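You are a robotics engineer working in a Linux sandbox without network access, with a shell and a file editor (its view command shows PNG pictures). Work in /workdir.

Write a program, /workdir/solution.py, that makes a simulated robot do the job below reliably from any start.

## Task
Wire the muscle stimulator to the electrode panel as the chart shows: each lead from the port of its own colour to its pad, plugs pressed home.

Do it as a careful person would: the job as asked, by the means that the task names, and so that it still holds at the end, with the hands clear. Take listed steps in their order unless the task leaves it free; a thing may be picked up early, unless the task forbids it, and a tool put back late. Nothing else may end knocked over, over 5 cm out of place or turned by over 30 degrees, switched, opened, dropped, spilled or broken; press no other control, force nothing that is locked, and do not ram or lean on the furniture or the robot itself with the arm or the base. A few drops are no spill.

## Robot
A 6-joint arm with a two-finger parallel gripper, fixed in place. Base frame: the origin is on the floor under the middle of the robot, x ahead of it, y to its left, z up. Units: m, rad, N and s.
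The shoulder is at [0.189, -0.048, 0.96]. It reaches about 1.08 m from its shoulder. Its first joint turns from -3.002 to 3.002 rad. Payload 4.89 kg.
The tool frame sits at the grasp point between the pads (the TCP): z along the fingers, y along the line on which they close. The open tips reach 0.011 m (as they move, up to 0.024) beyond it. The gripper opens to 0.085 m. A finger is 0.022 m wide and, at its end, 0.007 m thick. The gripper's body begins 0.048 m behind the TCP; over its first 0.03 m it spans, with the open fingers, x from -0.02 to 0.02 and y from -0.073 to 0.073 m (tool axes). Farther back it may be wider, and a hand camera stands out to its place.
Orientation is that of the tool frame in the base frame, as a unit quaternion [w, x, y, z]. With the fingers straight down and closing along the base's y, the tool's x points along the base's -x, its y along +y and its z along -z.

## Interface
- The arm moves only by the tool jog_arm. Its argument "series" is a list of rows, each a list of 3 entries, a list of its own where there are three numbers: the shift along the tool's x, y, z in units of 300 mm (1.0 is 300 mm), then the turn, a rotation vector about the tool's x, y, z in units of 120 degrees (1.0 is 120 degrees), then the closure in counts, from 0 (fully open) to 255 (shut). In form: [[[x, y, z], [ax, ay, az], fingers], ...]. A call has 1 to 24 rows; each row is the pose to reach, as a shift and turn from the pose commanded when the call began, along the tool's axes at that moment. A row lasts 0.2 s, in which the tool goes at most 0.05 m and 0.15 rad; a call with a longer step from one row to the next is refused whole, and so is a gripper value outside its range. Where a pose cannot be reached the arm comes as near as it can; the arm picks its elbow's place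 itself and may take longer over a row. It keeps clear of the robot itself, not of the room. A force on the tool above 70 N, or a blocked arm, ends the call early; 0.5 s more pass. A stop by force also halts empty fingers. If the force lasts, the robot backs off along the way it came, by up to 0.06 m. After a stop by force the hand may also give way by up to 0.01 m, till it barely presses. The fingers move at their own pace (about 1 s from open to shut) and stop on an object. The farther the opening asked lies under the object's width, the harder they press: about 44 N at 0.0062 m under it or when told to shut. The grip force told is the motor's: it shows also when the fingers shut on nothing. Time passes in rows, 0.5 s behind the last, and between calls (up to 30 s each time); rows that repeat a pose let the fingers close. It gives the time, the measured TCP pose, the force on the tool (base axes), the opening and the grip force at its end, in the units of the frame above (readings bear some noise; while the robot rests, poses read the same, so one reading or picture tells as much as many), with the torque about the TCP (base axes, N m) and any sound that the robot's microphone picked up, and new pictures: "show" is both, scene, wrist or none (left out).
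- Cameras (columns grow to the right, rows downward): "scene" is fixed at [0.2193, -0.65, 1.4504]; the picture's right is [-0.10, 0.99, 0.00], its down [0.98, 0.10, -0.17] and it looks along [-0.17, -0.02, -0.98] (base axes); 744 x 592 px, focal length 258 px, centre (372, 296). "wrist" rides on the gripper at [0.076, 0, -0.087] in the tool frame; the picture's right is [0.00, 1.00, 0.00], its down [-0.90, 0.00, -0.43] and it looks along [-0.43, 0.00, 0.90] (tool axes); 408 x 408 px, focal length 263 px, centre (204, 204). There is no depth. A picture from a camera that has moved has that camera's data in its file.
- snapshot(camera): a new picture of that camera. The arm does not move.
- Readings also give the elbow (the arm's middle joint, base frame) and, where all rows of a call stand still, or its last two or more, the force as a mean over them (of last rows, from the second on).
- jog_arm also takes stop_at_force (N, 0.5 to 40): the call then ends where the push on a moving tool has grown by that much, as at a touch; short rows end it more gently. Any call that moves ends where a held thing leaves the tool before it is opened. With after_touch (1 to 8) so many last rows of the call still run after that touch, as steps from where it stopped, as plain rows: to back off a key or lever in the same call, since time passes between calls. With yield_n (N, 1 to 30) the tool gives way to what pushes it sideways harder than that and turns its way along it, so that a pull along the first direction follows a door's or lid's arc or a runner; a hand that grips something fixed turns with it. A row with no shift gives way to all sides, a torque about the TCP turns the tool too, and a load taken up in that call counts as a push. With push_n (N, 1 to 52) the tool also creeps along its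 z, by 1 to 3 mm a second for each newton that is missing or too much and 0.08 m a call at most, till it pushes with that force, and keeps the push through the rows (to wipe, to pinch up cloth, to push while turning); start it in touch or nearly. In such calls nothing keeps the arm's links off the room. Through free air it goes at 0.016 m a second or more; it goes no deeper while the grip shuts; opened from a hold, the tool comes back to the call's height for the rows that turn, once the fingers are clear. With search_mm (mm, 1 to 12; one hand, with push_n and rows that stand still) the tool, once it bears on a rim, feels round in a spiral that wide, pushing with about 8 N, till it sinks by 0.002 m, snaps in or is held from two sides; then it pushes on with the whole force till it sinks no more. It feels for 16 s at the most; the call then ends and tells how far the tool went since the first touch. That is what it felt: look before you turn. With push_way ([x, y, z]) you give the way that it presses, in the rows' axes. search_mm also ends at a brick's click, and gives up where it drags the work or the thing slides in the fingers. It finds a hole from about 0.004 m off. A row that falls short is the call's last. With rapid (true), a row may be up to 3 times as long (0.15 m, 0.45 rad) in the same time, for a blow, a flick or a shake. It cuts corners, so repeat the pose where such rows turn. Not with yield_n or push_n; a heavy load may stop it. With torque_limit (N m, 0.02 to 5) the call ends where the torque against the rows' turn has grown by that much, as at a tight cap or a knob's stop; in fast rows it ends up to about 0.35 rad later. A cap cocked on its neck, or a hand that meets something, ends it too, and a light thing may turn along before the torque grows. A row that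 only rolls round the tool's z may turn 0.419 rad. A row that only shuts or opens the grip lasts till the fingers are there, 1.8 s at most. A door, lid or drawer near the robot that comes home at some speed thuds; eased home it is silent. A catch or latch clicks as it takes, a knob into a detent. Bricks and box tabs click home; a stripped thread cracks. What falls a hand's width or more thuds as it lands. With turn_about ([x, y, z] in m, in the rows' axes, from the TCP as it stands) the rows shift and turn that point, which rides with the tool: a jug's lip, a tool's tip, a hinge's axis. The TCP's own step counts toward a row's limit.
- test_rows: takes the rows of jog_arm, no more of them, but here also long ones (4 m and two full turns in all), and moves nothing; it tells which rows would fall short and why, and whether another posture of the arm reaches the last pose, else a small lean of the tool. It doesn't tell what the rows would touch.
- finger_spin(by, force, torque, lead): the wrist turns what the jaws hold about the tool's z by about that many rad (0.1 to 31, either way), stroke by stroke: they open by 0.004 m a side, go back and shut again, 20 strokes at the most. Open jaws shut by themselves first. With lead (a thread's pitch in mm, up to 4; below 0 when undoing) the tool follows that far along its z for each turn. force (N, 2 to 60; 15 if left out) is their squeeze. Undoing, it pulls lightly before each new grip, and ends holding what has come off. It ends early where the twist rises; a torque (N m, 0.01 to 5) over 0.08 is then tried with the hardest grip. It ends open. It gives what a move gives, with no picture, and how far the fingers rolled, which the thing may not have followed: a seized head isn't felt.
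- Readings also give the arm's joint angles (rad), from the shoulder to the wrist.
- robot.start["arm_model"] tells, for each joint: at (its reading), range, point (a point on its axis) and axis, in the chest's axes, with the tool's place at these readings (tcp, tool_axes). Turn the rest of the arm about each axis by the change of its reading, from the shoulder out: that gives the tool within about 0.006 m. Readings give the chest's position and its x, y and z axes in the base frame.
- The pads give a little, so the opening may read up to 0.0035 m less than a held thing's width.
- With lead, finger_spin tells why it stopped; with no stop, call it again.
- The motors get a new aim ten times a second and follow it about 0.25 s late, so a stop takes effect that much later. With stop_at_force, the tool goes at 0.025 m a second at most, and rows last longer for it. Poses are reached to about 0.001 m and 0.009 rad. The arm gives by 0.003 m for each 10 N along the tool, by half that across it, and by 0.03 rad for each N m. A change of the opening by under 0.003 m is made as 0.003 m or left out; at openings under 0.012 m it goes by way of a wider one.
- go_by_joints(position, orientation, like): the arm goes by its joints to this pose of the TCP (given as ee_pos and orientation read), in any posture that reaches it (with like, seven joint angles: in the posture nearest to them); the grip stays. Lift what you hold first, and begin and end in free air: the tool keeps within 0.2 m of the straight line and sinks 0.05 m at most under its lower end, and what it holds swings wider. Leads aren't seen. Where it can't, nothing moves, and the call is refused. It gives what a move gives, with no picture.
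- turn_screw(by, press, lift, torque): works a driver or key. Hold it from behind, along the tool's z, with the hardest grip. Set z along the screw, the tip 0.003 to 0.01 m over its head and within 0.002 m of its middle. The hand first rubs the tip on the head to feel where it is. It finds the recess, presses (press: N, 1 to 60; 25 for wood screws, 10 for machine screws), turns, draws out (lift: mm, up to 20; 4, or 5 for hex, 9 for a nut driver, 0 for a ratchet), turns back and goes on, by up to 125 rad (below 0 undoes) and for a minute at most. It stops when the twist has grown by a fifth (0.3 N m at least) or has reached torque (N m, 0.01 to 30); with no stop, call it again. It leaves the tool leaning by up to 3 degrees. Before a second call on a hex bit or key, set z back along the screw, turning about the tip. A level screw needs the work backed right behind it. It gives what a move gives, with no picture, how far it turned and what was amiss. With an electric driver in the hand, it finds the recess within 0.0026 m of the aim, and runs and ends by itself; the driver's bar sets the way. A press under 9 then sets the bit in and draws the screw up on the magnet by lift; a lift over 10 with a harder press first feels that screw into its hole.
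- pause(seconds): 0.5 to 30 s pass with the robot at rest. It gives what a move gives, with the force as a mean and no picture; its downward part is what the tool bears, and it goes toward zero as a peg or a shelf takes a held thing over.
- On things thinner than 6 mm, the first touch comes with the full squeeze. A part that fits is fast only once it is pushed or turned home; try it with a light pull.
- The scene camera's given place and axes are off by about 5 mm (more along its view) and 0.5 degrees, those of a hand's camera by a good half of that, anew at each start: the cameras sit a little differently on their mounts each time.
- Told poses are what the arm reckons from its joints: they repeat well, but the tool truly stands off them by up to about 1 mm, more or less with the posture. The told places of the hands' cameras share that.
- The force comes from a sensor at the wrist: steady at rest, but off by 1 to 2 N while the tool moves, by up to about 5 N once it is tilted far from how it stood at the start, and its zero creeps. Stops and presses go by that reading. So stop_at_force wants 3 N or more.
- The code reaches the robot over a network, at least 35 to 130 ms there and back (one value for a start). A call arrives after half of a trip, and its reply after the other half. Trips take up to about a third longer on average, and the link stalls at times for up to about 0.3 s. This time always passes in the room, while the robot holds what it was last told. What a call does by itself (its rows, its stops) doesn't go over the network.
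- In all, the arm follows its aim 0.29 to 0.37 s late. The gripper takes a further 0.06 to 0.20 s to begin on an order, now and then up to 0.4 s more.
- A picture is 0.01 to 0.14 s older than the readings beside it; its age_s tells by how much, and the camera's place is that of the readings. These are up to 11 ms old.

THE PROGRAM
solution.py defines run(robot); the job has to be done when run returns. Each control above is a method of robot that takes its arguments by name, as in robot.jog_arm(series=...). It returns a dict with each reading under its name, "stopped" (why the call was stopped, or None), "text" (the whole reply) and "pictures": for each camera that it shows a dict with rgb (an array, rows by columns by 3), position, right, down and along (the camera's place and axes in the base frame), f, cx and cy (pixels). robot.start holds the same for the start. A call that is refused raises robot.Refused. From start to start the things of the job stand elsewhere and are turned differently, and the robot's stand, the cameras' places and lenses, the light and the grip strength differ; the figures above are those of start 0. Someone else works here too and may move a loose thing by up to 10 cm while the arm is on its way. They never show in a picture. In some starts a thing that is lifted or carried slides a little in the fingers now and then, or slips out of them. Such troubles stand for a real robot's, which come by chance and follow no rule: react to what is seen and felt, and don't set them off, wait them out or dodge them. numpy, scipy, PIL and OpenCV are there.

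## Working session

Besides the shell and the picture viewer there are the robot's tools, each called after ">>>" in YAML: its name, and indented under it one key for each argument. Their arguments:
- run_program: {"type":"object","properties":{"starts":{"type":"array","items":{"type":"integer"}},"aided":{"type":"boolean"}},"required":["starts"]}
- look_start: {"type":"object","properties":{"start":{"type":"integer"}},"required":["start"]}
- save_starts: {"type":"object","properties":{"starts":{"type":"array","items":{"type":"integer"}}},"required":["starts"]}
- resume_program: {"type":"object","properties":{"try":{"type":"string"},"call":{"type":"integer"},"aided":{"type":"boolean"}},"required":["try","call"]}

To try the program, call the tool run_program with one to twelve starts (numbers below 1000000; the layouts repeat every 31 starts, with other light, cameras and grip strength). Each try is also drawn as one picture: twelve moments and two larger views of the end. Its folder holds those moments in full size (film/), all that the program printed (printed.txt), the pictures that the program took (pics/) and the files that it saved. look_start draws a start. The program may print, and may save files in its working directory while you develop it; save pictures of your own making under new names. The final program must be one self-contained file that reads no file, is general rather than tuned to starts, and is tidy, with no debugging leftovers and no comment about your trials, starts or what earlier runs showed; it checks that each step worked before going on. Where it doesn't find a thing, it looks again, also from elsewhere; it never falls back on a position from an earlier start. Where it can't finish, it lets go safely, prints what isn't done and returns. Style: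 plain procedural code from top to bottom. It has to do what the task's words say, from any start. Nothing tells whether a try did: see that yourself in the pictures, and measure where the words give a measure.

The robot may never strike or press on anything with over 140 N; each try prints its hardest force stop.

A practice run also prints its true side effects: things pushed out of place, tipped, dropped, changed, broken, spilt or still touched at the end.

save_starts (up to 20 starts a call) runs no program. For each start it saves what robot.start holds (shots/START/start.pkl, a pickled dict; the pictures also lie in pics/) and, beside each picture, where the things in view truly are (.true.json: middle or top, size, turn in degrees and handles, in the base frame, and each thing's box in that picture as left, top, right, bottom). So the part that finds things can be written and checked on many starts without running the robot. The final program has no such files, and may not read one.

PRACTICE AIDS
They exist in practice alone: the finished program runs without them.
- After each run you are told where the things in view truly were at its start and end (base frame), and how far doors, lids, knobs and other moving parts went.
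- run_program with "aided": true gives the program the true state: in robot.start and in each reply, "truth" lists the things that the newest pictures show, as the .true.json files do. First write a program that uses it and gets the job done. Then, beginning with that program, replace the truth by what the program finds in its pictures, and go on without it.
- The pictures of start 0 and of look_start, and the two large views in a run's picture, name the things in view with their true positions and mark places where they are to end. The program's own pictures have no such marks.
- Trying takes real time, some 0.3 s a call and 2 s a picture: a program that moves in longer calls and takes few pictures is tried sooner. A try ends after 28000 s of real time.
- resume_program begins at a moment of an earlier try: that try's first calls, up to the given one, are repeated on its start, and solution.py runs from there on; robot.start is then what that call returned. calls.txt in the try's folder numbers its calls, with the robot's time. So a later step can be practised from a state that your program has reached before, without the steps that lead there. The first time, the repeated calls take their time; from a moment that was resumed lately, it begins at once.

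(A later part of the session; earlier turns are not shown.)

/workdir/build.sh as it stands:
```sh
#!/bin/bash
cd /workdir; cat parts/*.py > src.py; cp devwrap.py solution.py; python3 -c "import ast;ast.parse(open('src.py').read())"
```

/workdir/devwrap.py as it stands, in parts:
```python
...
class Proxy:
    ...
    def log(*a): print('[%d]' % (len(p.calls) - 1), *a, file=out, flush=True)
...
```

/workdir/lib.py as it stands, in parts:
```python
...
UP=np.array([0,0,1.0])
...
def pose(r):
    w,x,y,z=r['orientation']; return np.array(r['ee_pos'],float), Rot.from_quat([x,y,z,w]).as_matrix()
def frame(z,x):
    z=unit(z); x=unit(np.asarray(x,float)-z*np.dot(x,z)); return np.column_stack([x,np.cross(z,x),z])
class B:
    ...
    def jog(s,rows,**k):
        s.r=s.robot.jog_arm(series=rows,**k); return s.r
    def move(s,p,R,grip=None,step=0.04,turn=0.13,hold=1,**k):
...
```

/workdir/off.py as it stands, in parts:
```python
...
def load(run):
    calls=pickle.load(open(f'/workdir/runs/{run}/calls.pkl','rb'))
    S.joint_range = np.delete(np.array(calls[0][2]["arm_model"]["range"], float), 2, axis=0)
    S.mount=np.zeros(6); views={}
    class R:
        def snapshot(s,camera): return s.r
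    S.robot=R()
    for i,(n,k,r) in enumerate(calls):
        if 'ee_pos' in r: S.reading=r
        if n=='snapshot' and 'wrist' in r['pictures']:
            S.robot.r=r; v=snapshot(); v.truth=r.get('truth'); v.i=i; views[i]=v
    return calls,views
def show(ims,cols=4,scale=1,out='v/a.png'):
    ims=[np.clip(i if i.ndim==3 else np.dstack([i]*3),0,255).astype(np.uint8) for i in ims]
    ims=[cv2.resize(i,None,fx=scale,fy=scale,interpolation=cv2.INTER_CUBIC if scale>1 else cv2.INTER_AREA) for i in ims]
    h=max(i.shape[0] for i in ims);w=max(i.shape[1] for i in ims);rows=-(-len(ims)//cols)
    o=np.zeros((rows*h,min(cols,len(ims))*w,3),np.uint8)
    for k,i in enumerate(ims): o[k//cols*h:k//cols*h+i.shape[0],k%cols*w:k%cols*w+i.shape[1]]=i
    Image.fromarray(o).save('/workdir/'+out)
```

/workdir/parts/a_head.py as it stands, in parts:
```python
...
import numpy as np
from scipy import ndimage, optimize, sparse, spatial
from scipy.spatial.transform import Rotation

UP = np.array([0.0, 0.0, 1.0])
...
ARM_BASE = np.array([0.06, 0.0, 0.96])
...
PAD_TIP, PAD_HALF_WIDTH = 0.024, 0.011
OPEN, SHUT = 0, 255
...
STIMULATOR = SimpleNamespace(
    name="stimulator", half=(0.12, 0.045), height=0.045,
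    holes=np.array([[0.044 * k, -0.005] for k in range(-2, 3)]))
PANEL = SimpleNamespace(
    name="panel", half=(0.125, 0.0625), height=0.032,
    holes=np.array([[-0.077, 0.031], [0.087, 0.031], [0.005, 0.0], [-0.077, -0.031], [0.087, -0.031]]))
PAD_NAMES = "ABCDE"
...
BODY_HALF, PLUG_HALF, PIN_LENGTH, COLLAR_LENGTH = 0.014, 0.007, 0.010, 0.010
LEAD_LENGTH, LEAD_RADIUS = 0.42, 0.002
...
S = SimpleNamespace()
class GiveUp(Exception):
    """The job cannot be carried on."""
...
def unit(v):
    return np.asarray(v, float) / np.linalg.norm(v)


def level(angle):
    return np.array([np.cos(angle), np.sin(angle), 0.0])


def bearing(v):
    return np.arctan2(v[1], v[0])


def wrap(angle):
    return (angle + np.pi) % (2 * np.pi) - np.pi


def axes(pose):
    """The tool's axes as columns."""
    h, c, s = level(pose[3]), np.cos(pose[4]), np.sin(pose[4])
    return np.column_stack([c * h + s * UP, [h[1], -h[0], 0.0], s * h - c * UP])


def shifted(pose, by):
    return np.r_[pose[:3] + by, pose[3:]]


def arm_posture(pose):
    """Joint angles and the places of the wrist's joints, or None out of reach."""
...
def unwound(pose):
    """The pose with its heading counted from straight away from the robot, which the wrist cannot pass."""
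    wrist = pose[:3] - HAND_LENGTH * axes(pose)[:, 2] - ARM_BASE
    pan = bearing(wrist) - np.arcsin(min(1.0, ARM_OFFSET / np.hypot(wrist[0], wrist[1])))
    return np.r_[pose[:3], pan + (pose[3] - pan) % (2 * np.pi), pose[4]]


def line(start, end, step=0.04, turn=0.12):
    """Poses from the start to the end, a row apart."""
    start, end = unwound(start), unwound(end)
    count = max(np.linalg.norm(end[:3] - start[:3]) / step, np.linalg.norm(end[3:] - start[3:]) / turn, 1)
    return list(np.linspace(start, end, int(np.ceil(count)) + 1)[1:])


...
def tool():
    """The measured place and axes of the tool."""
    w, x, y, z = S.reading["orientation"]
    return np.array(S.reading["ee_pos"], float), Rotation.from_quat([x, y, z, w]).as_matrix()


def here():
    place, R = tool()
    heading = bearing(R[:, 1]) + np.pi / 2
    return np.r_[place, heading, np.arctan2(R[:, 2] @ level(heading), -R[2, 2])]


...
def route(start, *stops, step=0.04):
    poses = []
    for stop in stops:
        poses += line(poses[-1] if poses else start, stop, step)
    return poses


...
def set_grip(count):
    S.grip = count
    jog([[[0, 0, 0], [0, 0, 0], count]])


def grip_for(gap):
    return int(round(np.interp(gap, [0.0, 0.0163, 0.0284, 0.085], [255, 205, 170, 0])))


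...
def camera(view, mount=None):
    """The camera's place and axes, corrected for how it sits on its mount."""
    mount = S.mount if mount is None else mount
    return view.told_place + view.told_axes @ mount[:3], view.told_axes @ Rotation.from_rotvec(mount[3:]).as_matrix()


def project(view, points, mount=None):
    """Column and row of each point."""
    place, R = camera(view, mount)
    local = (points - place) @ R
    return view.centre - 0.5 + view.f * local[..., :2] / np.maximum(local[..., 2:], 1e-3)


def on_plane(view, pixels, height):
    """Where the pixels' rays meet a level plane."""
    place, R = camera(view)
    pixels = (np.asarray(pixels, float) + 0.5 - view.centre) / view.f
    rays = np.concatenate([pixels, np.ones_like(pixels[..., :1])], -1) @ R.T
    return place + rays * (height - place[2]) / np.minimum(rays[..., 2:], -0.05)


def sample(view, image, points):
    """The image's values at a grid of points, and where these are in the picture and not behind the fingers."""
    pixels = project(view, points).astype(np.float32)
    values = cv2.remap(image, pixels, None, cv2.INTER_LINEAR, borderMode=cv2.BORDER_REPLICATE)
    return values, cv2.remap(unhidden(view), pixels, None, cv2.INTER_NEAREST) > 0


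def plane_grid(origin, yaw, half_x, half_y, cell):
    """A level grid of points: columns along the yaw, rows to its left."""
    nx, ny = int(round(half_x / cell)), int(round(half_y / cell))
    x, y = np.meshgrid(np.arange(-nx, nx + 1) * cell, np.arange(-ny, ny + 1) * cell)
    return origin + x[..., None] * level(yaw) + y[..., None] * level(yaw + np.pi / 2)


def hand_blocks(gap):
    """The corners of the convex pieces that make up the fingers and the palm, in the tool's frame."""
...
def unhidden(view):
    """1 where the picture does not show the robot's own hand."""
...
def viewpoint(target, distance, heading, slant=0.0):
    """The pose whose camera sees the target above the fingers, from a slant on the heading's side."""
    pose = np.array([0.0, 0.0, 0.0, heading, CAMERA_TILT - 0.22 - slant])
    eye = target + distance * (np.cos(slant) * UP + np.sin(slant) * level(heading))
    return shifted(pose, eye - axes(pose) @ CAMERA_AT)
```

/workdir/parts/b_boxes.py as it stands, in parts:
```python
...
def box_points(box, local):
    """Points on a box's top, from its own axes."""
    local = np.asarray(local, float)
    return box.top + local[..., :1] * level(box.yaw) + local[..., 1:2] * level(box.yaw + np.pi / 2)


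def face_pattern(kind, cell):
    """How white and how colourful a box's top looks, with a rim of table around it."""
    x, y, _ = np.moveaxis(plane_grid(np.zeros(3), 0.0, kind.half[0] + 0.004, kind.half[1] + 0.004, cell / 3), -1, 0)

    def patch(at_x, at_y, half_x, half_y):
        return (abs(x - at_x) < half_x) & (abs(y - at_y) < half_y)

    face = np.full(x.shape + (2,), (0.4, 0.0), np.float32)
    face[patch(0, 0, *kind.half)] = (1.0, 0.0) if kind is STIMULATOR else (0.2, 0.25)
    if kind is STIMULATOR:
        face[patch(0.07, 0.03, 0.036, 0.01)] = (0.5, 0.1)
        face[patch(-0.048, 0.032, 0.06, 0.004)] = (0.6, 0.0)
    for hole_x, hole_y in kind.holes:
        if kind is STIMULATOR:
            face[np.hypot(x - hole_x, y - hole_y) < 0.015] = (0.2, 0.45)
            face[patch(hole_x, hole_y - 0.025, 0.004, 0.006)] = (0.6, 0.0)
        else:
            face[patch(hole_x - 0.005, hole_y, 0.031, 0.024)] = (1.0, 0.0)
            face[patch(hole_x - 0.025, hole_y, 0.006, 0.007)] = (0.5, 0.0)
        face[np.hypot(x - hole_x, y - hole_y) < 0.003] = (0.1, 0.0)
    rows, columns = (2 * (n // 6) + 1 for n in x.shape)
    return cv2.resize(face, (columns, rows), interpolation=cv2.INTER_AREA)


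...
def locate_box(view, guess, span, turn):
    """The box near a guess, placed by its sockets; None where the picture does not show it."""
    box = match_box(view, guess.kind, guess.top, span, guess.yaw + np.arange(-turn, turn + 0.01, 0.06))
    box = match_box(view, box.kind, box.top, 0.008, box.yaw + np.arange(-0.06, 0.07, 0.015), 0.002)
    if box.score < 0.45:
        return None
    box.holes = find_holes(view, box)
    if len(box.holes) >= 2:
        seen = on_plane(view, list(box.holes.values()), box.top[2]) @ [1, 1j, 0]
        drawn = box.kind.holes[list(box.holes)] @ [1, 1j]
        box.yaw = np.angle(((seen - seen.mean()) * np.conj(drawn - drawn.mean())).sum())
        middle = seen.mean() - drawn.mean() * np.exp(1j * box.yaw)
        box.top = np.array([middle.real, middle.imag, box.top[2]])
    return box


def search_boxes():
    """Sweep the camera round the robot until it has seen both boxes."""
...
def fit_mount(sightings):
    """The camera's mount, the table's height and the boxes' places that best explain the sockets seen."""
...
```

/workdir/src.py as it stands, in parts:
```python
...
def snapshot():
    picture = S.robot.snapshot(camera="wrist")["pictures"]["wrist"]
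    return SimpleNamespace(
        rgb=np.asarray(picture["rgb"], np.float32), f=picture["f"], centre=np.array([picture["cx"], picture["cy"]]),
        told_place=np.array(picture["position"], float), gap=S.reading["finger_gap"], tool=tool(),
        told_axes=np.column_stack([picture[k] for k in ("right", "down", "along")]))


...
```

```bash
cd /workdir; sed -n 8,20p runs/006_start28/calls.txt | tr '\n' ';'; cat > solution.py <<'EOF'
import sys,os; sys.path.insert(0,'/workdir')
from lib import *
np.set_printoptions(suppress=True,precision=4)
def run(robot):
    b=B(robot); b.grip=255
    p,R=pose(b.r); print(p)
    p0=np.array([0.6438,-0.4762,0.8225])
    def rep(t):
        q,Q=pose(b.r); print(t,((q-p0)*1000).round(1),b.r['force'],Rot.from_matrix(R.T@Q).as_rotvec().round(3),b.r.get('heard'),(b.r['stopped'] or '')[:25],b.r['finger_gap'])
    for dx in (0.004,0.003,0.002,0.001):
        a=p0+[dx,0,0]
        b.move(a+0.004*UP,R); b.move(a+0.004*UP,R); rep('above')
        b.move(a-0.014*UP,R,stop_at_force=5); rep('dx %g'%dx)
        if pose(b.r)[0][2]<p0[2]-0.004: break
    for i in range(10):
        b.jog([[list(R.T@UP*-0.001/0.3),[0,0,0],255]]*2); rep('down')
        if b.r['force'][2]>30: break
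    for i in range(20):
        b.jog([[list(R.T@UP*0.001/0.3),[0,0,0],255]]*2); rep('up')
    r=robot.snapshot(camera='wrist'); print([t for t in r['truth'] if 'stim' in t['name']])
EOF
```

```text
8 11.3 s jog_arm;9 12.9 s jog_arm;10 12.9 s snapshot;11 13.0 s snapshot;12 17.3 s jog_arm;13 17.4 s snapshot;14 17.4 s snapshot;15 18.8 s jog_arm;16 19.9 s jog_arm;17 19.9 s snapshot;18 21.1 s jog_arm;19 21.1 s snapshot;20 25.0 s jog_arm;
```

>>> resume_program:
  try: "006_start28"
  call: 14
  aided: true

```text
start 28: the program ran to its end; ended at 65 s after 43 calls; force stops 0; side effects: stim orange lead a is still touched; picture: runs/008_start28/film.png
truly, at the start (base frame, m): blue lead middle [0.679, -0.308, 0.743]; blue plug middle [0.911, -0.319, 0.747], turned -91.0 degrees; blue plug middle [0.448, -0.297, 0.747], turned 98.0 degrees; yellow lead middle [0.598, -0.317, 0.744]; yellow plug middle [0.83, -0.303, 0.747], turned -168.0 degrees; yellow plug middle [0.367, -0.324, 0.747], turned 122.0 degrees; green lead middle [0.6, -0.355, 0.743]; green plug middle [0.832, -0.355, 0.747], turned -154.0 degrees; green plug middle [0.368, -0.355, 0.747], turned 169.0 degrees; orange lead middle [0.526, -0.441, 0.744]; orange plug middle [0.753, -0.401, 0.747], turned 140.0 degrees; orange plug middle [0.299, -0.449, 0.747], turned -125.0 degrees; red lead middle [0.64, -0.432, 0.743]; red plug middle [0.871, -0.432, 0.747], turned -119.0 degrees; red plug middle [0.41, -0.418, 0.747], turned -97.0 degrees; back electrode panel middle [0.463, -0.561, 0.756], turned -173.0 degrees
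truly, at the end (base frame, m): blue lead middle [0.679, -0.308, 0.743]; blue plug middle [0.911, -0.319, 0.747], turned -91.0 degrees; blue plug middle [0.448, -0.297, 0.747], turned 98.0 degrees; yellow lead middle [0.598, -0.317, 0.744]; yellow plug middle [0.83, -0.303, 0.747], turned -168.0 degrees; yellow plug middle [0.367, -0.324, 0.747], turned 122.0 degrees; green lead middle [0.6, -0.355, 0.743]; green plug middle [0.832, -0.355, 0.747], turned -154.0 degrees; green plug middle [0.368, -0.355, 0.747], turned 169.0 degrees; orange lead middle [0.505, -0.503, 0.81]; orange plug middle [0.644, -0.495, 0.818], turned -91.0 degrees; orange plug middle [0.309, -0.45, 0.747], turned 80.0 degrees; red lead middle [0.64, -0.432, 0.743]; red plug middle [0.871, -0.432, 0.747], turned -135.0 degrees; red plug middle [0.41, -0.418, 0.747], turned -154.0 degrees; muscle stimulator middle [0.731, -0.505, 0.762], turned 179.0 degrees
 the row's line, as far along as the tool got
dx 0.001 [ 0.5 -0.4  0.1] [-0.1, -0.2, 2.4] [0.003 0.001 0.   ] None stopped in row 1: the for 0.0136
down [ 0.6 -0.1 -0.2] [-0.7, -2.7, 3.9] [ 0.004 -0.004 -0.   ] None  0.0136
down [ 0.4  0.  -1. ] [-1.5, -2.2, 5.7] [ 0.004 -0.007 -0.   ] None  0.0136
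down [ 0.4  0.  -2.2] [-1.2, -2.8, 7.1] [ 0.004 -0.008 -0.002] None  0.0136
down [ 0.4  0.  -2.2] [-0.9, -2.8, 6.8] [ 0.004 -0.008 -0.002] None  0.0136
down [ 0.5 -0.1 -2.7] [-3.9, -1.1, 8.3] [ 0.008 -0.008 -0.   ] None  0.0136
down [ 0.4  0.3 -2.9] [-2.0, -2.3, 10.4] [ 0.004 -0.009  0.002] None  0.0136
down [ 0.5  0.1 -4.2] [-3.6, -1.0, 10.6] [ 0.008 -0.01  -0.   ] None  0.0136
down [ 0.5  0.1 -4.2] [-3.6, -0.9, 10.5] [ 0.008 -0.01  -0.   ] None  0.0136
down [ 0.3  0.2 -4.5] [-1.5, -1.9, 12.2] [ 0.005 -0.013  0.002] None  0.0136
down [ 0.4  0.1 -5.1] [-3.8, 1.3, 13.9] [ 0.008 -0.01  -0.   ] None  0.0136
up [ 0.3  0.2 -5.1] [-1.8, -2.0, 12.4] [ 0.005 -0.013  0.002] None  0.0136
up [ 0.5  0.1 -5.1] [-3.9, -0.9, 11.5] [ 0.008 -0.01  -0.   ] None  0.0136
up [ 0.3  0.1 -5.1] [-1.7, -2.8, 9.2] [ 0.005 -0.01   0.001] None  0.0136
up [ 0.5  0.  -5. ] [-3.2, -1.9, 8.0] [ 0.008 -0.008 -0.   ] None  0.0136
up [ 0.4  0.  -5. ] [-0.9, -3.3, 5.6] [ 0.004 -0.007 -0.   ] None  0.0136
up [ 0.5 -0.1 -4.9] [-2.9, -1.8, 3.8] [ 0.008 -0.003 -0.002] None  0.0136
up [ 0.4 -0.1 -4.9] [-0.7, -3.6, 1.9] [ 0.005 -0.003 -0.002] None  0.0136
up [ 0.3 -0.1 -4.4] [0.1, -3.3, 0.9] [ 0.004 -0.001 -0.002] None  0.0136
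up [ 0.3 -0.2 -3.4] [-0.7, -2.9, -0.2] [ 0.004 -0.001 -0.002] None  0.0136
up [ 0.5  0.  -0.1] [-0.3, -2.5, 2.1] [ 0.003 -0.003  0.   ] None  0.0136
up [0.6 0.1 0.4] [-0.3, -0.6, 1.8] [ 0.004 -0.001 -0.002] None  0.0136
up [1.3 0.2 1.2] [0.6, -0.3, 1.3] [ 0.003 -0.    -0.001] None  0.0136
up [1.2 0.4 2.3] [0.7, -0.4, 1.4] [ 0.003 -0.    -0.001] None  0.0136
up [1.  0.3 3.2] [0.7, -0.1, 0.9] [ 0.003 -0.    -0.001] None  0.0136
up [1.  0.3 4.2] [0.9, -0.1, 1.2] [ 0.003 -0.    -0.001] None  0.0136
up [1.1 0.5 5.2] [0.6, 0.0, 1.0] [ 0.003 -0.    -0.001] None  0.0136
up [1.2 0.4 6.3] [0.7, -0.1, 1.3] [ 0.003 -0.    -0.001] None  0.0136
up [1.2 0.7 7.2] [0.3, 0.3, 1.1] [ 0.003 -0.    -0.001] None  0.0136
up [1.3 0.5 8.2] [0.3, 0.2, 1.0] [ 0.003 -0.    -0.001] None  0.0136
up [1.3 0.7 9.3] [0.2, 0.1, 1.1] [ 0.003 -0.    -0.001] None  0.0136
[{'name': 'muscle stimulator', 'centre': [0.731, -0.505, 0.762], 'size': [0.24, 0.09, 0.045], 'yaw': 179.0, 'tilt': 0, 'foot_top_z': [0.74, 0.785]}]
```

```bash
cd /workdir; grep -v STOP runs/008_start28/printed.txt | head -10 | cut -c1-150
```

```text
[ 0.6439 -0.4774  0.8815]
above [4.3 0.  3.9] [0.8, -0.5, 2.0] [0. 0. 0.] None  0.0136
dx 0.004 [ 3.8 -0.5  0.1] [1.1, -0.4, 2.7] [0. 0. 0.] None stopped in row 1: the for 0.0136
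above [2.9 0.  4.1] [0.6, -0.2, 1.3] [0. 0. 0.] None  0.0136
dx 0.003 [ 2.9 -0.3  0. ] [0.5, -0.2, 2.6] [-0.001 -0.001  0.001] None stopped in row 1: the for 0.0136
above [3.  0.3 4.1] [0.7, 0.0, 1.3] [0.001 0.001 0.001] None  0.0136
dx 0.002 [ 0.5 -0.3 -0.6] [-3.9, -0.6, 2.2] [ 0.007 -0.001 -0.003] None stopped in row 1: the for 0.0136
above [1.2 0.8 4.1] [0.8, 0.2, 1.3] [0.003 0.001 0.   ] None  0.0136
dx 0.001 [ 0.5 -0.4  0.1] [-0.1, -0.2, 2.4] [0.003 0.001 0.   ] None stopped in row 1: the for 0.0136
down [ 0.6 -0.1 -0.2] [-0.7, -2.7, 3.9] [ 0.004 -0.004 -0.   ] None  0.0136
```

```bash
cd /workdir; python3 - <<'EOF'
import re
p='parts/a_head.py'; s=open(p).read()
s=s.replace("[0.044 * k, -0.005]","[0.044 * k, -0.007]")
s=s.replace("from scipy import ndimage, optimize, sparse, spatial\n","from scipy import ndimage, optimize, sparse, spatial\nfrom scipy.sparse.csgraph import dijkstra\n")
open(p,'w').write(s)
p='parts/b_boxes.py'; s=open(p).read()
s=s.replace("patch(0.07, 0.03, 0.036, 0.01)","patch(0.07, 0.029, 0.036, 0.01)").replace("patch(-0.048, 0.032,","patch(-0.048, 0.031,")
s=s.replace('''    if len(box.holes) >= 2:
        seen = on_plane(view, list(box.holes.values()), box.top[2]) @ [1, 1j, 0]
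        drawn = box.kind.holes[list(box.holes)] @ [1, 1j]
        box.yaw = np.angle(((seen - seen.mean()) * np.conj(drawn - drawn.mean())).sum())
''','''    if box.holes:
        seen = on_plane(view, list(box.holes.values()), box.top[2]) @ [1, 1j, 0]
        drawn = box.kind.holes[list(box.holes)] @ [1, 1j]
        if len(box.holes) > 1:
            box.yaw = np.angle(((seen - seen.mean()) * np.conj(drawn - drawn.mean())).sum())
''')
s+='''

def set_bench():
    """The middle of the two boxes on the table, and the way from there towards the robot's side."""
    first, second = S.boxes
    S.middle = np.r_[(first.top + second.top)[:2] / 2, S.table]
    along = np.angle(np.exp(2j * np.array([first.yaw, second.yaw, bearing(second.top - first.top)])).sum()) / 2
    S.front = min((along + np.pi / 2, along - np.pi / 2), key=lambda way: level(way) @ (S.middle - ARM_BASE))


def bench(right, ahead, up=0.0):
    """A point to the right of and in front of the boxes' middle."""
    return S.middle + right * level(S.front + np.pi / 2) + ahead * level(S.front) + up * UP


def socket(k, number):
    return box_points(S.boxes[k], S.boxes[k].kind.holes[number])


def calibrate():
    """Look at the sockets from several sides, to learn the camera's mount, the table and the five colours."""
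    for _ in range(4):
        sightings = []
        for k, (turn, slant) in itertools.product((0, 1), ((0.0, 0.0), (-0.8, 0.45), (0.8, 0.45))):
            view = look(S.boxes[k].top, 0.28, S.front + turn, slant)
            box = view and locate_box(view, S.boxes[k], 0.12, 0.5)
            if box and len(box.holes) >= 4:
                S.boxes[k] = box
                sightings.append((k, view, box.holes))
        if len(sightings) >= 4 and {k for k, _, _ in sightings} == {0, 1}:
            mount, table, boxes, miss = fit_mount(sightings)
            log("mount", mount, table, miss)
            if miss < 0.4:
                S.mount, S.table, S.boxes = mount, table, boxes
                set_bench()
                ring = 0.009 * np.array([level(angle) for angle in np.linspace(0, 6, 20)])
                discs = np.array([socket(0, number) + ring for number in range(5)])
                shades = np.concatenate([sample(view, tint(view), discs)[0] for k, view, _ in sightings if k == 0], 1)
                S.palette = np.median(shades, axis=1) @ [1, 1j]
                return
    raise GiveUp("the sockets could not be measured")


# ---------------------------------------------------------------- colours and the chart

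def tint(view):
    """Each pixel's place on the colour wheel, with the light's cast taken out."""
    if not hasattr(view, "tint"):
        rgb = cv2.GaussianBlur(view.rgb, (0, 0), 0.6)
        for limit in (0.3, 0.12):
            high, low = rgb.max(2), rgb.min(2)
            grey = rgb[(high - low < limit * high) & (high > 45) & (low < 240)]
            if len(grey) > 500:
                rgb = rgb / np.median(grey / grey.mean(1, keepdims=True), axis=0)
        wheel = np.array([[1, 0], [-0.5, 0.866], [-0.5, -0.866]], np.float32)
        view.tint = rgb @ wheel / (rgb.max(2, keepdims=True) + 10)
    return view.tint


def colour_shares(shades):
    """How fully each pixel has each port's colour, from 0 to 1."""
    ratio = (shades @ [1, 1j])[..., None] / S.palette
    off = abs(np.angle(ratio))
    return (np.minimum(abs(ratio), 1) * (off <= np.minimum(off.min(-1, keepdims=True), 0.35))).astype(np.float32)


def chart_dots(view):
    """The pixels of the five coloured dots in the chart's drawing of the panel, or None."""
    shades = tint(view) @ [1, 1j]
    shares = colour_shares(tint(view))
    teal = (abs(shades) > 0.2) & (abs(wrap(np.angle(shades) - np.radians(190))) < 0.35)
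    for outline in cv2.findContours(teal.astype(np.uint8), cv2.RETR_EXTERNAL, cv2.CHAIN_APPROX_SIMPLE)[0]:
        drawing = cv2.fillConvexPoly(np.zeros(teal.shape, np.uint8), cv2.convexHull(outline), 1)
        if drawing.sum() < 1500:
            continue
        dots = [ndimage.binary_opening((shares[..., colour] > 0.6) & (drawing > 0), iterations=2)
                for colour in range(5)]
        if all(0.008 < dot.sum() / drawing.sum() < 0.06 and ndimage.label(dot)[1] == 1 for dot in dots):
            return np.array([ndimage.center_of_mass(dot)[::-1] for dot in dots])
    return None


def read_chart():
    """The pad of each colour."""
    for right, distance in ((0.05, 0.42), (0.2, 0.42), (-0.12, 0.42), (0.05, 0.55), (0.35, 0.5), (-0.3, 0.5)):
        view = look(bench(right, -0.16, 0.13), distance, S.front, 0.9)
        dots = chart_dots(view) if view else None
        if dots is None:
            continue
        rays = np.c_[(dots - view.centre) / view.f, np.ones(5)] @ camera(view)[1].T
        drawn = np.c_[rays @ level(S.front + np.pi / 2), rays[:, 2]] / (rays @ -level(S.front))[:, None]
        drawn, holes = [(points - points.mean(0)) / points.std(0) for points in (drawn, PANEL.holes)]
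        misses = spatial.distance.cdist(drawn, holes)
        colours, pads = optimize.linear_sum_assignment(misses)
        if misses[colours, pads].max() < 0.75:
            return list(pads)
    raise GiveUp("the chart could not be read")
'''
open(p,'w').write(s)
EOF
cat > parts/c_plugs.py <<'EOF'


# ---------------------------------------------------------------- plugs and leads in the pictures

def plug_axes(plug):
    """Columns: towards the pin, across, and the third way."""
    return Rotation.from_euler("ZYX", [plug.yaw, -plug.rise, plug.roll]).as_matrix()


def table_map(views, centre, half_x, half_y):
    """The table from above in millimetre cells, each from the nearest camera that sees it."""
    grid = plane_grid(np.r_[centre[:2], S.table + PLUG_HALF], S.front + np.pi / 2, half_x, half_y, 0.001)
    shades, nearest = np.zeros(grid.shape[:2] + (2,), np.float32), np.full(grid.shape[:2], np.inf)
    for view in views:
        values, seen = sample(view, tint(view), grid)
        taken = np.zeros(view.rgb.shape[:2], np.uint8)
        for k, number in {(0, port) for port in range(5)} | S.filled:
            rim = socket(k, number) + 0.017 * np.array([level(angle) for angle in np.linspace(0, 6, 16)])
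            rim = np.vstack([rim, rim + 0.04 * UP]) if (k, number) in S.filled else rim
            cv2.fillConvexPoly(taken, cv2.convexHull(np.round(project(view, rim)).astype(np.int32)), 1)
        values[sample(view, taken, grid)[0] > 0] = 0
        distance = np.where(seen, np.linalg.norm(grid - camera(view)[0], axis=-1), np.inf)
        shades[distance < nearest] = values[distance < nearest]
        nearest = np.minimum(nearest, distance)
    return SimpleNamespace(grid=grid, shares=colour_shares(shades), views=views,
                           bare=np.isfinite(nearest) & (np.linalg.norm(shades, axis=-1) < 0.2))


def cell_of(chart, points):
    """Row and column of points on a table map."""
    offset = (np.asarray(points) - chart.grid[0, 0]) / 0.001
    return np.stack([offset @ unit(chart.grid[1, 0] - chart.grid[0, 0]),
                     offset @ unit(chart.grid[0, 1] - chart.grid[0, 0])])


def spot_plugs(chart, colour):
    """Plug-shaped patches of a colour with a lead at one end, the likeliest first."""
    share = chart.shares[..., colour]
    blob = cv2.GaussianBlur(share, (0, 0), 4.5)
    peaks = (blob == cv2.dilate(blob, np.ones((25, 25)))) & (blob > 0.5) & (blob > cv2.blur(share, (45, 45)) + 0.25)
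    share = cv2.GaussianBlur(share, (0, 0), 0.8)
    yaws = np.arange(0, 2 * np.pi, 0.1)
    starts = np.array(list(itertools.product(np.arange(-8, 9, 2.0), (-1.5, 0.0, 1.5)))) @ [1, 1j]

    def under(peak, alongs, acrosses):
        offsets = np.add.outer(np.asarray(alongs), 1j * np.asarray(acrosses))
        spots = (starts[:, None, None] + offsets) * np.exp(1j * yaws)[:, None, None, None]
        return ndimage.map_coordinates(share, [peak[0] + spots.imag, peak[1] + spots.real], order=1)

    plugs = []
    for peak in np.argwhere(peaks):
        body = under(peak, range(-12, 13, 3), (-4.5, 0, 4.5)).mean((2, 3))
        sides = under(peak, range(-12, 13, 4), (-13, 13)).mean((2, 3))
        ahead = under(peak, (20, 23, 26), (-4, 0, 4)).mean((2, 3))
        shoulders = under(peak, (-21, -25), (-9, 9)).mean((2, 3))
        tail = under(peak, range(-34, -17, 4), (-3, -1.5, 0, 1.5, 3)).max(3).mean(2)
        scores = body - sides - 0.7 * ahead - 0.7 * shoulders + 0.4 * tail
        turn, start = np.unravel_index(scores.argmax(), scores.shape)
        yaw = yaws[turn] + bearing(chart.grid[0, 1] - chart.grid[0, 0])
        centre = chart.grid[tuple(peak)] + 0.001 * (starts[start].real * level(yaw)
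                                                    + starts[start].imag * level(yaw + np.pi / 2))
        if scores.max() > 0.7 and (centre - S.middle) @ level(S.front) > -0.11:
            plugs.append(SimpleNamespace(colour=colour, centre=centre, yaw=yaw, rise=0.0, roll=0.0,
                                         score=scores.max()))
    plugs.sort(key=lambda plug: -plug.score)
    return [plug for k, plug in enumerate(plugs)
            if all(np.linalg.norm(plug.centre - other.centre) > 0.02 for other in plugs[:k])]


def outline_patch(view, colour, centre, R, margin, past_fingers=True):
    """The pixels about a plug that can tell where its outline is, with their share of its colour."""
    ends = project(view, centre + np.outer([BODY_HALF + 0.002, -BODY_HALF - 0.003], R[:, 0]))
    scale = view.f / np.linalg.norm(centre - camera(view)[0])
    near = np.zeros(view.rgb.shape[:2], np.uint8)
    cv2.line(near, *[tuple(int(c) for c in end.round()) for end in ends], 1, int(2 * scale * (PLUG_HALF + margin)))
    rows, columns = np.nonzero(near * unhidden(view) if past_fingers else near)
    shares = colour_shares(tint(view)[rows, columns])
    own = shares[:, colour]
    usable = (shares.max(1) < 0.4) | (own > 0)
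    full = max(0.5, np.percentile(own, 85)) if len(own) else 1.0
    return view, np.c_[columns, rows][usable].astype(float), np.minimum(own[usable] / full, 1)


def outline_misses(patch, centre, R, swell):
    """How far the outline of a plug in this pose is from the colours of a patch, pixel by pixel."""
    view, pixels, share = patch
    corners = np.array(list(itertools.product((-1, 1), repeat=3))) * (np.array([BODY_HALF, PLUG_HALF, PLUG_HALF]) - 0.001)
    scale = view.f / ((centre - camera(view)[0]) @ camera(view)[1][:, 2])
    drawn = project(view, centre + corners @ R.T)
    hull = drawn[cv2.convexHull(drawn.astype(np.float32), returnPoints=False)[:, 0]]
    edges = np.roll(hull, -1, axis=0) - hull
    normals = np.c_[edges[:, 1], -edges[:, 0]] / np.linalg.norm(edges, axis=1, keepdims=True).clip(1e-6)
    body = (pixels @ normals.T - (hull * normals).sum(1)).max(1) - 0.001 * scale
    root, end = project(view, centre - np.outer([BODY_HALF, BODY_HALF + 0.025], R[:, 0]))
    part = np.clip((pixels - root) @ (end - root) / ((end - root) @ (end - root) + 1e-6), 0, 1)
    radius = np.interp(part, [0.0, 0.3, 0.5], [0.0036, 0.003, LEAD_RADIUS])
    collar = np.linalg.norm(pixels - root - part[:, None] * (end - root), axis=1) - radius * scale
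    return 0.5 - 0.5 * np.tanh((np.minimum(body, collar) - swell) / 1.3) - share


def fit_plug(plug, views):
    """The pose of a loose plug that fits its outlines in the views; its misfit is near 0 if all agree."""
    def build(x):
        return SimpleNamespace(colour=plug.colour, centre=x[:3].copy(), yaw=x[3], rise=x[4], roll=x[5])

    def misses(x):
        R = plug_axes(build(x))
        lying = [(x[2] - S.table - PLUG_HALF) / 0.002, x[4] / 0.15, x[5] / 0.2, (x[6] - 0.3) / 0.3]
        return np.concatenate([outline_misses(patch, x[:3], R, x[6]) for patch in patches] + [0.3 * np.array(lying)])

    x = np.r_[plug.centre, plug.yaw, plug.rise, plug.roll, 0.3]
    for margin in (0.009, 0.005):
        patches = [outline_patch(view, plug.colour, x[:3], plug_axes(build(x)), margin) for view in views]
        patches = [patch for patch in patches if len(patch[2]) > 60]
        fit = optimize.least_squares(misses, x, x_scale=[0.001] * 3 + [0.1] * 3 + [0.5], loss="soft_l1",
                                     f_scale=0.3, max_nfev=25)
        x = fit.x
    fitted = build(x)
    fitted.misfit = np.sqrt(np.mean(fit.fun ** 2)) if patches else 1.0
    return fitted


def measure_plug(plug, views):
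    """A spotted plug's pose in space: first its height along the nearest camera's ray, then the full fit."""
    def body(centre):
        return centre + plane_grid(np.zeros(3), plug.yaw, 0.012, 0.004, 0.004)

    views = sorted((view for view in views if sample(view, tint(view), body(plug.centre))[1].all()),
                   key=lambda view: np.linalg.norm(camera(view)[0] - plug.centre))[:3]
    if not views:
        return None
    places = [on_plane(views[0], project(views[0], plug.centre), S.table + PLUG_HALF + lift)
              for lift in np.arange(0, 0.07, 0.004)]
    covered = [sum(colour_shares(sample(view, tint(view), body(place))[0])[..., plug.colour].mean() for view in views)
               - 2 * (place[2] - S.table) for place in places]
    plug.centre = places[int(np.argmax(covered))]
    return fit_plug(plug, views)


def fit_held(view, hold):
    """The plug's middle and pitch in the fingers, as [x, z, angle of the pin from z], and the misfit."""
    place, R = view.tool

    def posed(x):
        way = np.array([np.sin(x[2]), 0.0, np.cos(x[2])])
        return place + R @ [x[0], x[3], x[1]], R @ np.column_stack([way, [0, 1, 0], np.cross(way, [0, 1, 0])])

    def misses(x):
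        as_before = [*(x[:2] - hold.seat[:2]) / 0.001, (x[2] - hold.seat[2]) / 0.02, x[3] / 0.001, (x[4] - 0.6) / 0.4]
        return np.r_[outline_misses(patch, *posed(x), x[4]), 0.5 * np.array(as_before)]

    x = np.r_[hold.seat, 0.0, 0.6]
    for margin in (0.012, 0.004):
        patch = outline_patch(view, hold.colour, *posed(x), margin, past_fingers=False)
        fit = optimize.least_squares(misses, x, x_scale=[0.001, 0.001, 0.1, 0.001, 0.5], loss="soft_l1",
                                     f_scale=0.3, max_nfev=25)
        x = fit.x
    log("held", x, np.sqrt(np.mean(fit.fun[:-5] ** 2)).round(3))
    return x[:3], np.sqrt(np.mean(fit.fun[:-5] ** 2))


def covered_length(chart, ends):
    """For how many millimetres the lead between two plugs is hidden under other loose leads."""
    colour = ends[0].colour
    loose = [other for other in range(5) if other != colour and (0, other) not in S.filled]
    own, foreign = chart.shares[..., colour], chart.shares[..., loose].sum(-1)
    cost = np.where(foreign > 0.4, 1.0, np.where(own > 0.35, 0.0, 0.3)) + 1e-4
    cost[(chart.shares.sum(-1) > 0.4) & (foreign + own < 0.4)] = 0.01
    usable = cv2.dilate((chart.shares.sum(-1) > 0.3).astype(np.uint8), np.ones((5, 5))) > 0
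    index = np.cumsum(usable).reshape(usable.shape) - 1
    links = [(index[a][both], index[b][both], (cost[a][both] + cost[b][both]) / 2)
             for a, b in ((np.s_[1:], np.s_[:-1]), (np.s_[:, 1:], np.s_[:, :-1])) for both in [usable[a] & usable[b]]]
    first, second, weights = (np.concatenate(column) for column in zip(*links))
    graph = sparse.csr_matrix((weights, (first, second)), shape=(usable.sum(),) * 2)
    cells = cell_of(chart, [plug.centre + 0.01 * level(plug.yaw) for plug in ends]).round().astype(int)
    source, target = index[tuple(np.clip(cells, 0, np.array(usable.shape)[:, None] - 1))]
    return min(dijkstra(graph, directed=False, indices=source)[target], 20.0)
EOF
cat > parts/d_room.py <<'EOF'


# ---------------------------------------------------------------- keeping clear

def between(start, end, count):
    return np.linspace(np.asarray(start, float), np.asarray(end, float), count)


def hand_balls(gap):
    """Balls (x, y, z, radius) in the tool's frame that cover the hand; the fingers' have no radius."""
    key = round(gap, 3)
    if key not in S.hands:
        points = []
        for block in hand_blocks(key):
            for face in np.split(block, 2):
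                points += [between(a, b, int(np.linalg.norm(a - b) / 0.006) + 2)[1:]
                           for a, b in zip(face, np.roll(face, 1, axis=0))]
            points.append(sum(np.split(block, 2)) / 2)
        points = np.vstack(points)
        S.hands[key] = np.vstack([np.c_[points, np.zeros(len(points))],
                                  between([0, 0, -0.115, 0.04], [0, 0, -0.27, 0.044], 7),
                                  between([0.045, 0, -0.117, 0.008], [0.081, 0, -0.098, 0.019], 3),
                                  between([-0.042, 0, -0.096, 0.02], [-0.042, 0, -0.11, 0.02], 2)])
    return S.hands[key]


def body_balls(pose, gap):
    """Balls that cover the hand, the wrist and the forearm; None out of reach."""
    arm = arm_posture(pose)
    if arm is None:
        return None
    hand = hand_balls(gap)
    links = np.vstack([between(arm.wrist, arm.knuckle, 4), between(arm.knuckle, arm.knuckle - 0.15 * arm.side, 5),
                       between(arm.knuckle - 0.127 * arm.side, arm.elbow, 10)])
    return np.vstack([np.c_[pose[:3] + hand[:, :3] @ axes(pose).T, hand[:, 3]], np.c_[links, np.full(len(links), 0.05)]])


def block_distance(points, centre, R, half):
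    outside = abs((points - centre) @ R) - half
    return np.linalg.norm(np.maximum(outside, 0), axis=-1) + np.minimum(outside.max(-1), 0)


def box_distance(points):
    return np.min([block_distance(points, box.top - box.kind.height * UP, Rotation.from_rotvec(box.yaw * UP).as_matrix(),
                                  [*box.kind.half, box.kind.height]) for box in S.boxes], axis=0)


def hard_room(balls, plugs=()):
    """The least distance from the balls to the boxes, the charts behind them, and plugs; the table counts too."""
    points, radii = balls[:, :3], balls[:, 3]
    height = points[:, 2] - S.table
    corners = np.vstack([box_points(box, np.multiply(box.kind.half, [[1, 1], [-1, 1], [1, -1], [-1, -1]]))
                         for box in S.boxes])
    charts = points @ level(S.front) - (corners @ level(S.front)).min() + 0.3 * height + 0.01
    distances = [box_distance(points), np.maximum(charts, height - 0.33), np.where(radii > 0, height - 0.005, height + 0.01)]
    distances += [block_distance(points, socket(*where) + 0.02 * UP, np.eye(3), [0.008, 0.008, 0.02]) for where in S.filled]
    distances += [block_distance(points, plug.centre, plug_axes(plug), [BODY_HALF + 0.004, PLUG_HALF, PLUG_HALF])
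                  for plug in plugs]
    return (np.min(distances, axis=0) - radii).min()


def arches():
    """Points about where the leads that are plugged in stand in the air."""
    points = []
    for colour, pad in enumerate(S.pads):
        ends = [socket(*where) + 0.038 * UP for where in ((0, colour), (1, pad)) if where in S.filled]
        if len(ends) == 2:
            height = np.sqrt(max(0.2 * LEAD_LENGTH ** 2 - np.sum((ends[1] - ends[0]) ** 2) / 4, 0.002))
            turn = np.linspace(0, np.pi, 30)[:, None]
            points.append(ends[0] + (ends[1] - ends[0]) * (1 - np.cos(turn)) / 2 + height * np.sin(turn) * UP)
        elif ends:
            points.append(between(ends[0], ends[0] + 0.08 * UP, 6))
    return np.vstack(points) if points else np.zeros((0, 3))


def brushing(balls):
    """How much the balls crowd the standing leads."""
    points = arches()
    room = (spatial.distance.cdist(points, balls[:, :3]) - balls[:, 3]).min(1)
    return np.square(np.clip(1 - room / 0.035, 0, 2)).sum()


def hazard(poses, gap, hold=None):
    """The price of a way: for brushing leads, straining the held one, and nearing hard things."""
    prices = []
    for pose in poses:
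        balls = body_balls(pose, gap)
        if balls is None:
            return np.inf
        strain = 0.0
        if hold:
            pin, collar = (pose[:3] + axes(pose) @ held_point(hold, along) for along in (0.022, -0.024))
            balls = np.vstack([balls, np.r_[pin, 0.002]])
            if hold.anchor:
                strain = np.linalg.norm(collar - socket(*hold.anchor) - 0.038 * UP) - (LEAD_LENGTH - 0.07)
        prices.append(brushing(balls) + 20000 * max(0.0, 0.003 - hard_room(balls)) + 300 * max(0.0, strain))
    return max(prices) + 0.1 * sum(prices) + 0.01 * len(poses)


def best_way(start, end, gap, hold=None):
    """The stops of the least hazardous of a few ways, with its price."""
    best = np.inf, [end]
    for rise, out in ((0, 0), (0.04, 0), (0.02, 0.06), (0.1, 0), (0.06, 0.12), (0.2, 0), (0.16, 0.12)):
        height = max(min(start[2], end[2]) + rise, min(max(start[2], end[2]), S.table + 0.14 + rise))
        stops = [shifted(pose, max(0.0, height - pose[2]) * UP + out * level(S.front)) for pose in (start, end)]
        stops = stops + [end] if rise else [end]
        price = hazard(route(start, *stops), gap, hold)
        best = min(best, (price, stops), key=lambda way: way[0])
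        if best[0] < 1.0:
            break
    return best


def travel(end):
    """Go to a pose with the hand empty; False if there is no way or the arm was stopped."""
    price, stops = best_way(here(), end, S.reading["finger_gap"])
    log("travel", round(price, 1), len(stops))
    return price < 200 and move(*stops)


def look(target, distance, heading, slant=0.0):
    """A picture of the target from about there, or None."""
    for more, turn in itertools.product((0.0, 0.15, 0.3, 0.45), (0.0, 0.3, -0.3)):
        pose = viewpoint(target, distance, heading + turn, slant + more)
        if hazard([pose], S.reading["finger_gap"]) < 3 and travel(pose):
            return snapshot()
    return None
EOF
cat > parts/e_work.py <<'EOF'


# ---------------------------------------------------------------- taking a plug

def survey():
    """Look over the bench: the boxes, the loose plugs, and which sockets stand open."""
    set_grip(OPEN)
    high = look(bench(0.0, 0.1), 0.52, S.front)
    if high is None:
        raise GiveUp("the arm cannot get over the bench")
    for k, box in enumerate(S.boxes):
        seen = locate_box(high, box, 0.13, 0.6)
        log("box", k, seen and (round(seen.score, 2), seen.top - box.top, round(wrap(seen.yaw - box.yaw), 3), list(seen.holes)))
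        if seen and (np.linalg.norm(seen.top - box.top) > 0.004 or abs(wrap(seen.yaw - box.yaw)) > 0.05):
            S.boxes[k] = seen
    wanted = [colour for colour in range(5) if free_sockets(colour)]
    chart = table_map([high], bench(0.0, 0.16), 0.46, 0.27)
    aheads = [(plug.centre - S.middle) @ level(S.front) for colour in wanted for plug in spot_plugs(chart, colour)]
    ahead = np.clip((min(aheads) + max(aheads)) / 2, 0.15, 0.3) if aheads else 0.18
    views = [high] + [look(bench(right, ahead), 0.33, S.front) for right in (0.2, 0.0, -0.2)]
    chart = table_map([view for view in views if view], bench(0.0, 0.16), 0.46, 0.27)
    chart.plugs = []
    for colour in wanted:
        plugs = [measure_plug(plug, chart.views) for plug in spot_plugs(chart, colour)[:4]]
        for plug in plugs:
            log("plug", plug and (colour, plug.centre, round(plug.yaw, 2), round(plug.rise, 2), round(plug.roll, 2), round(plug.misfit, 2)))
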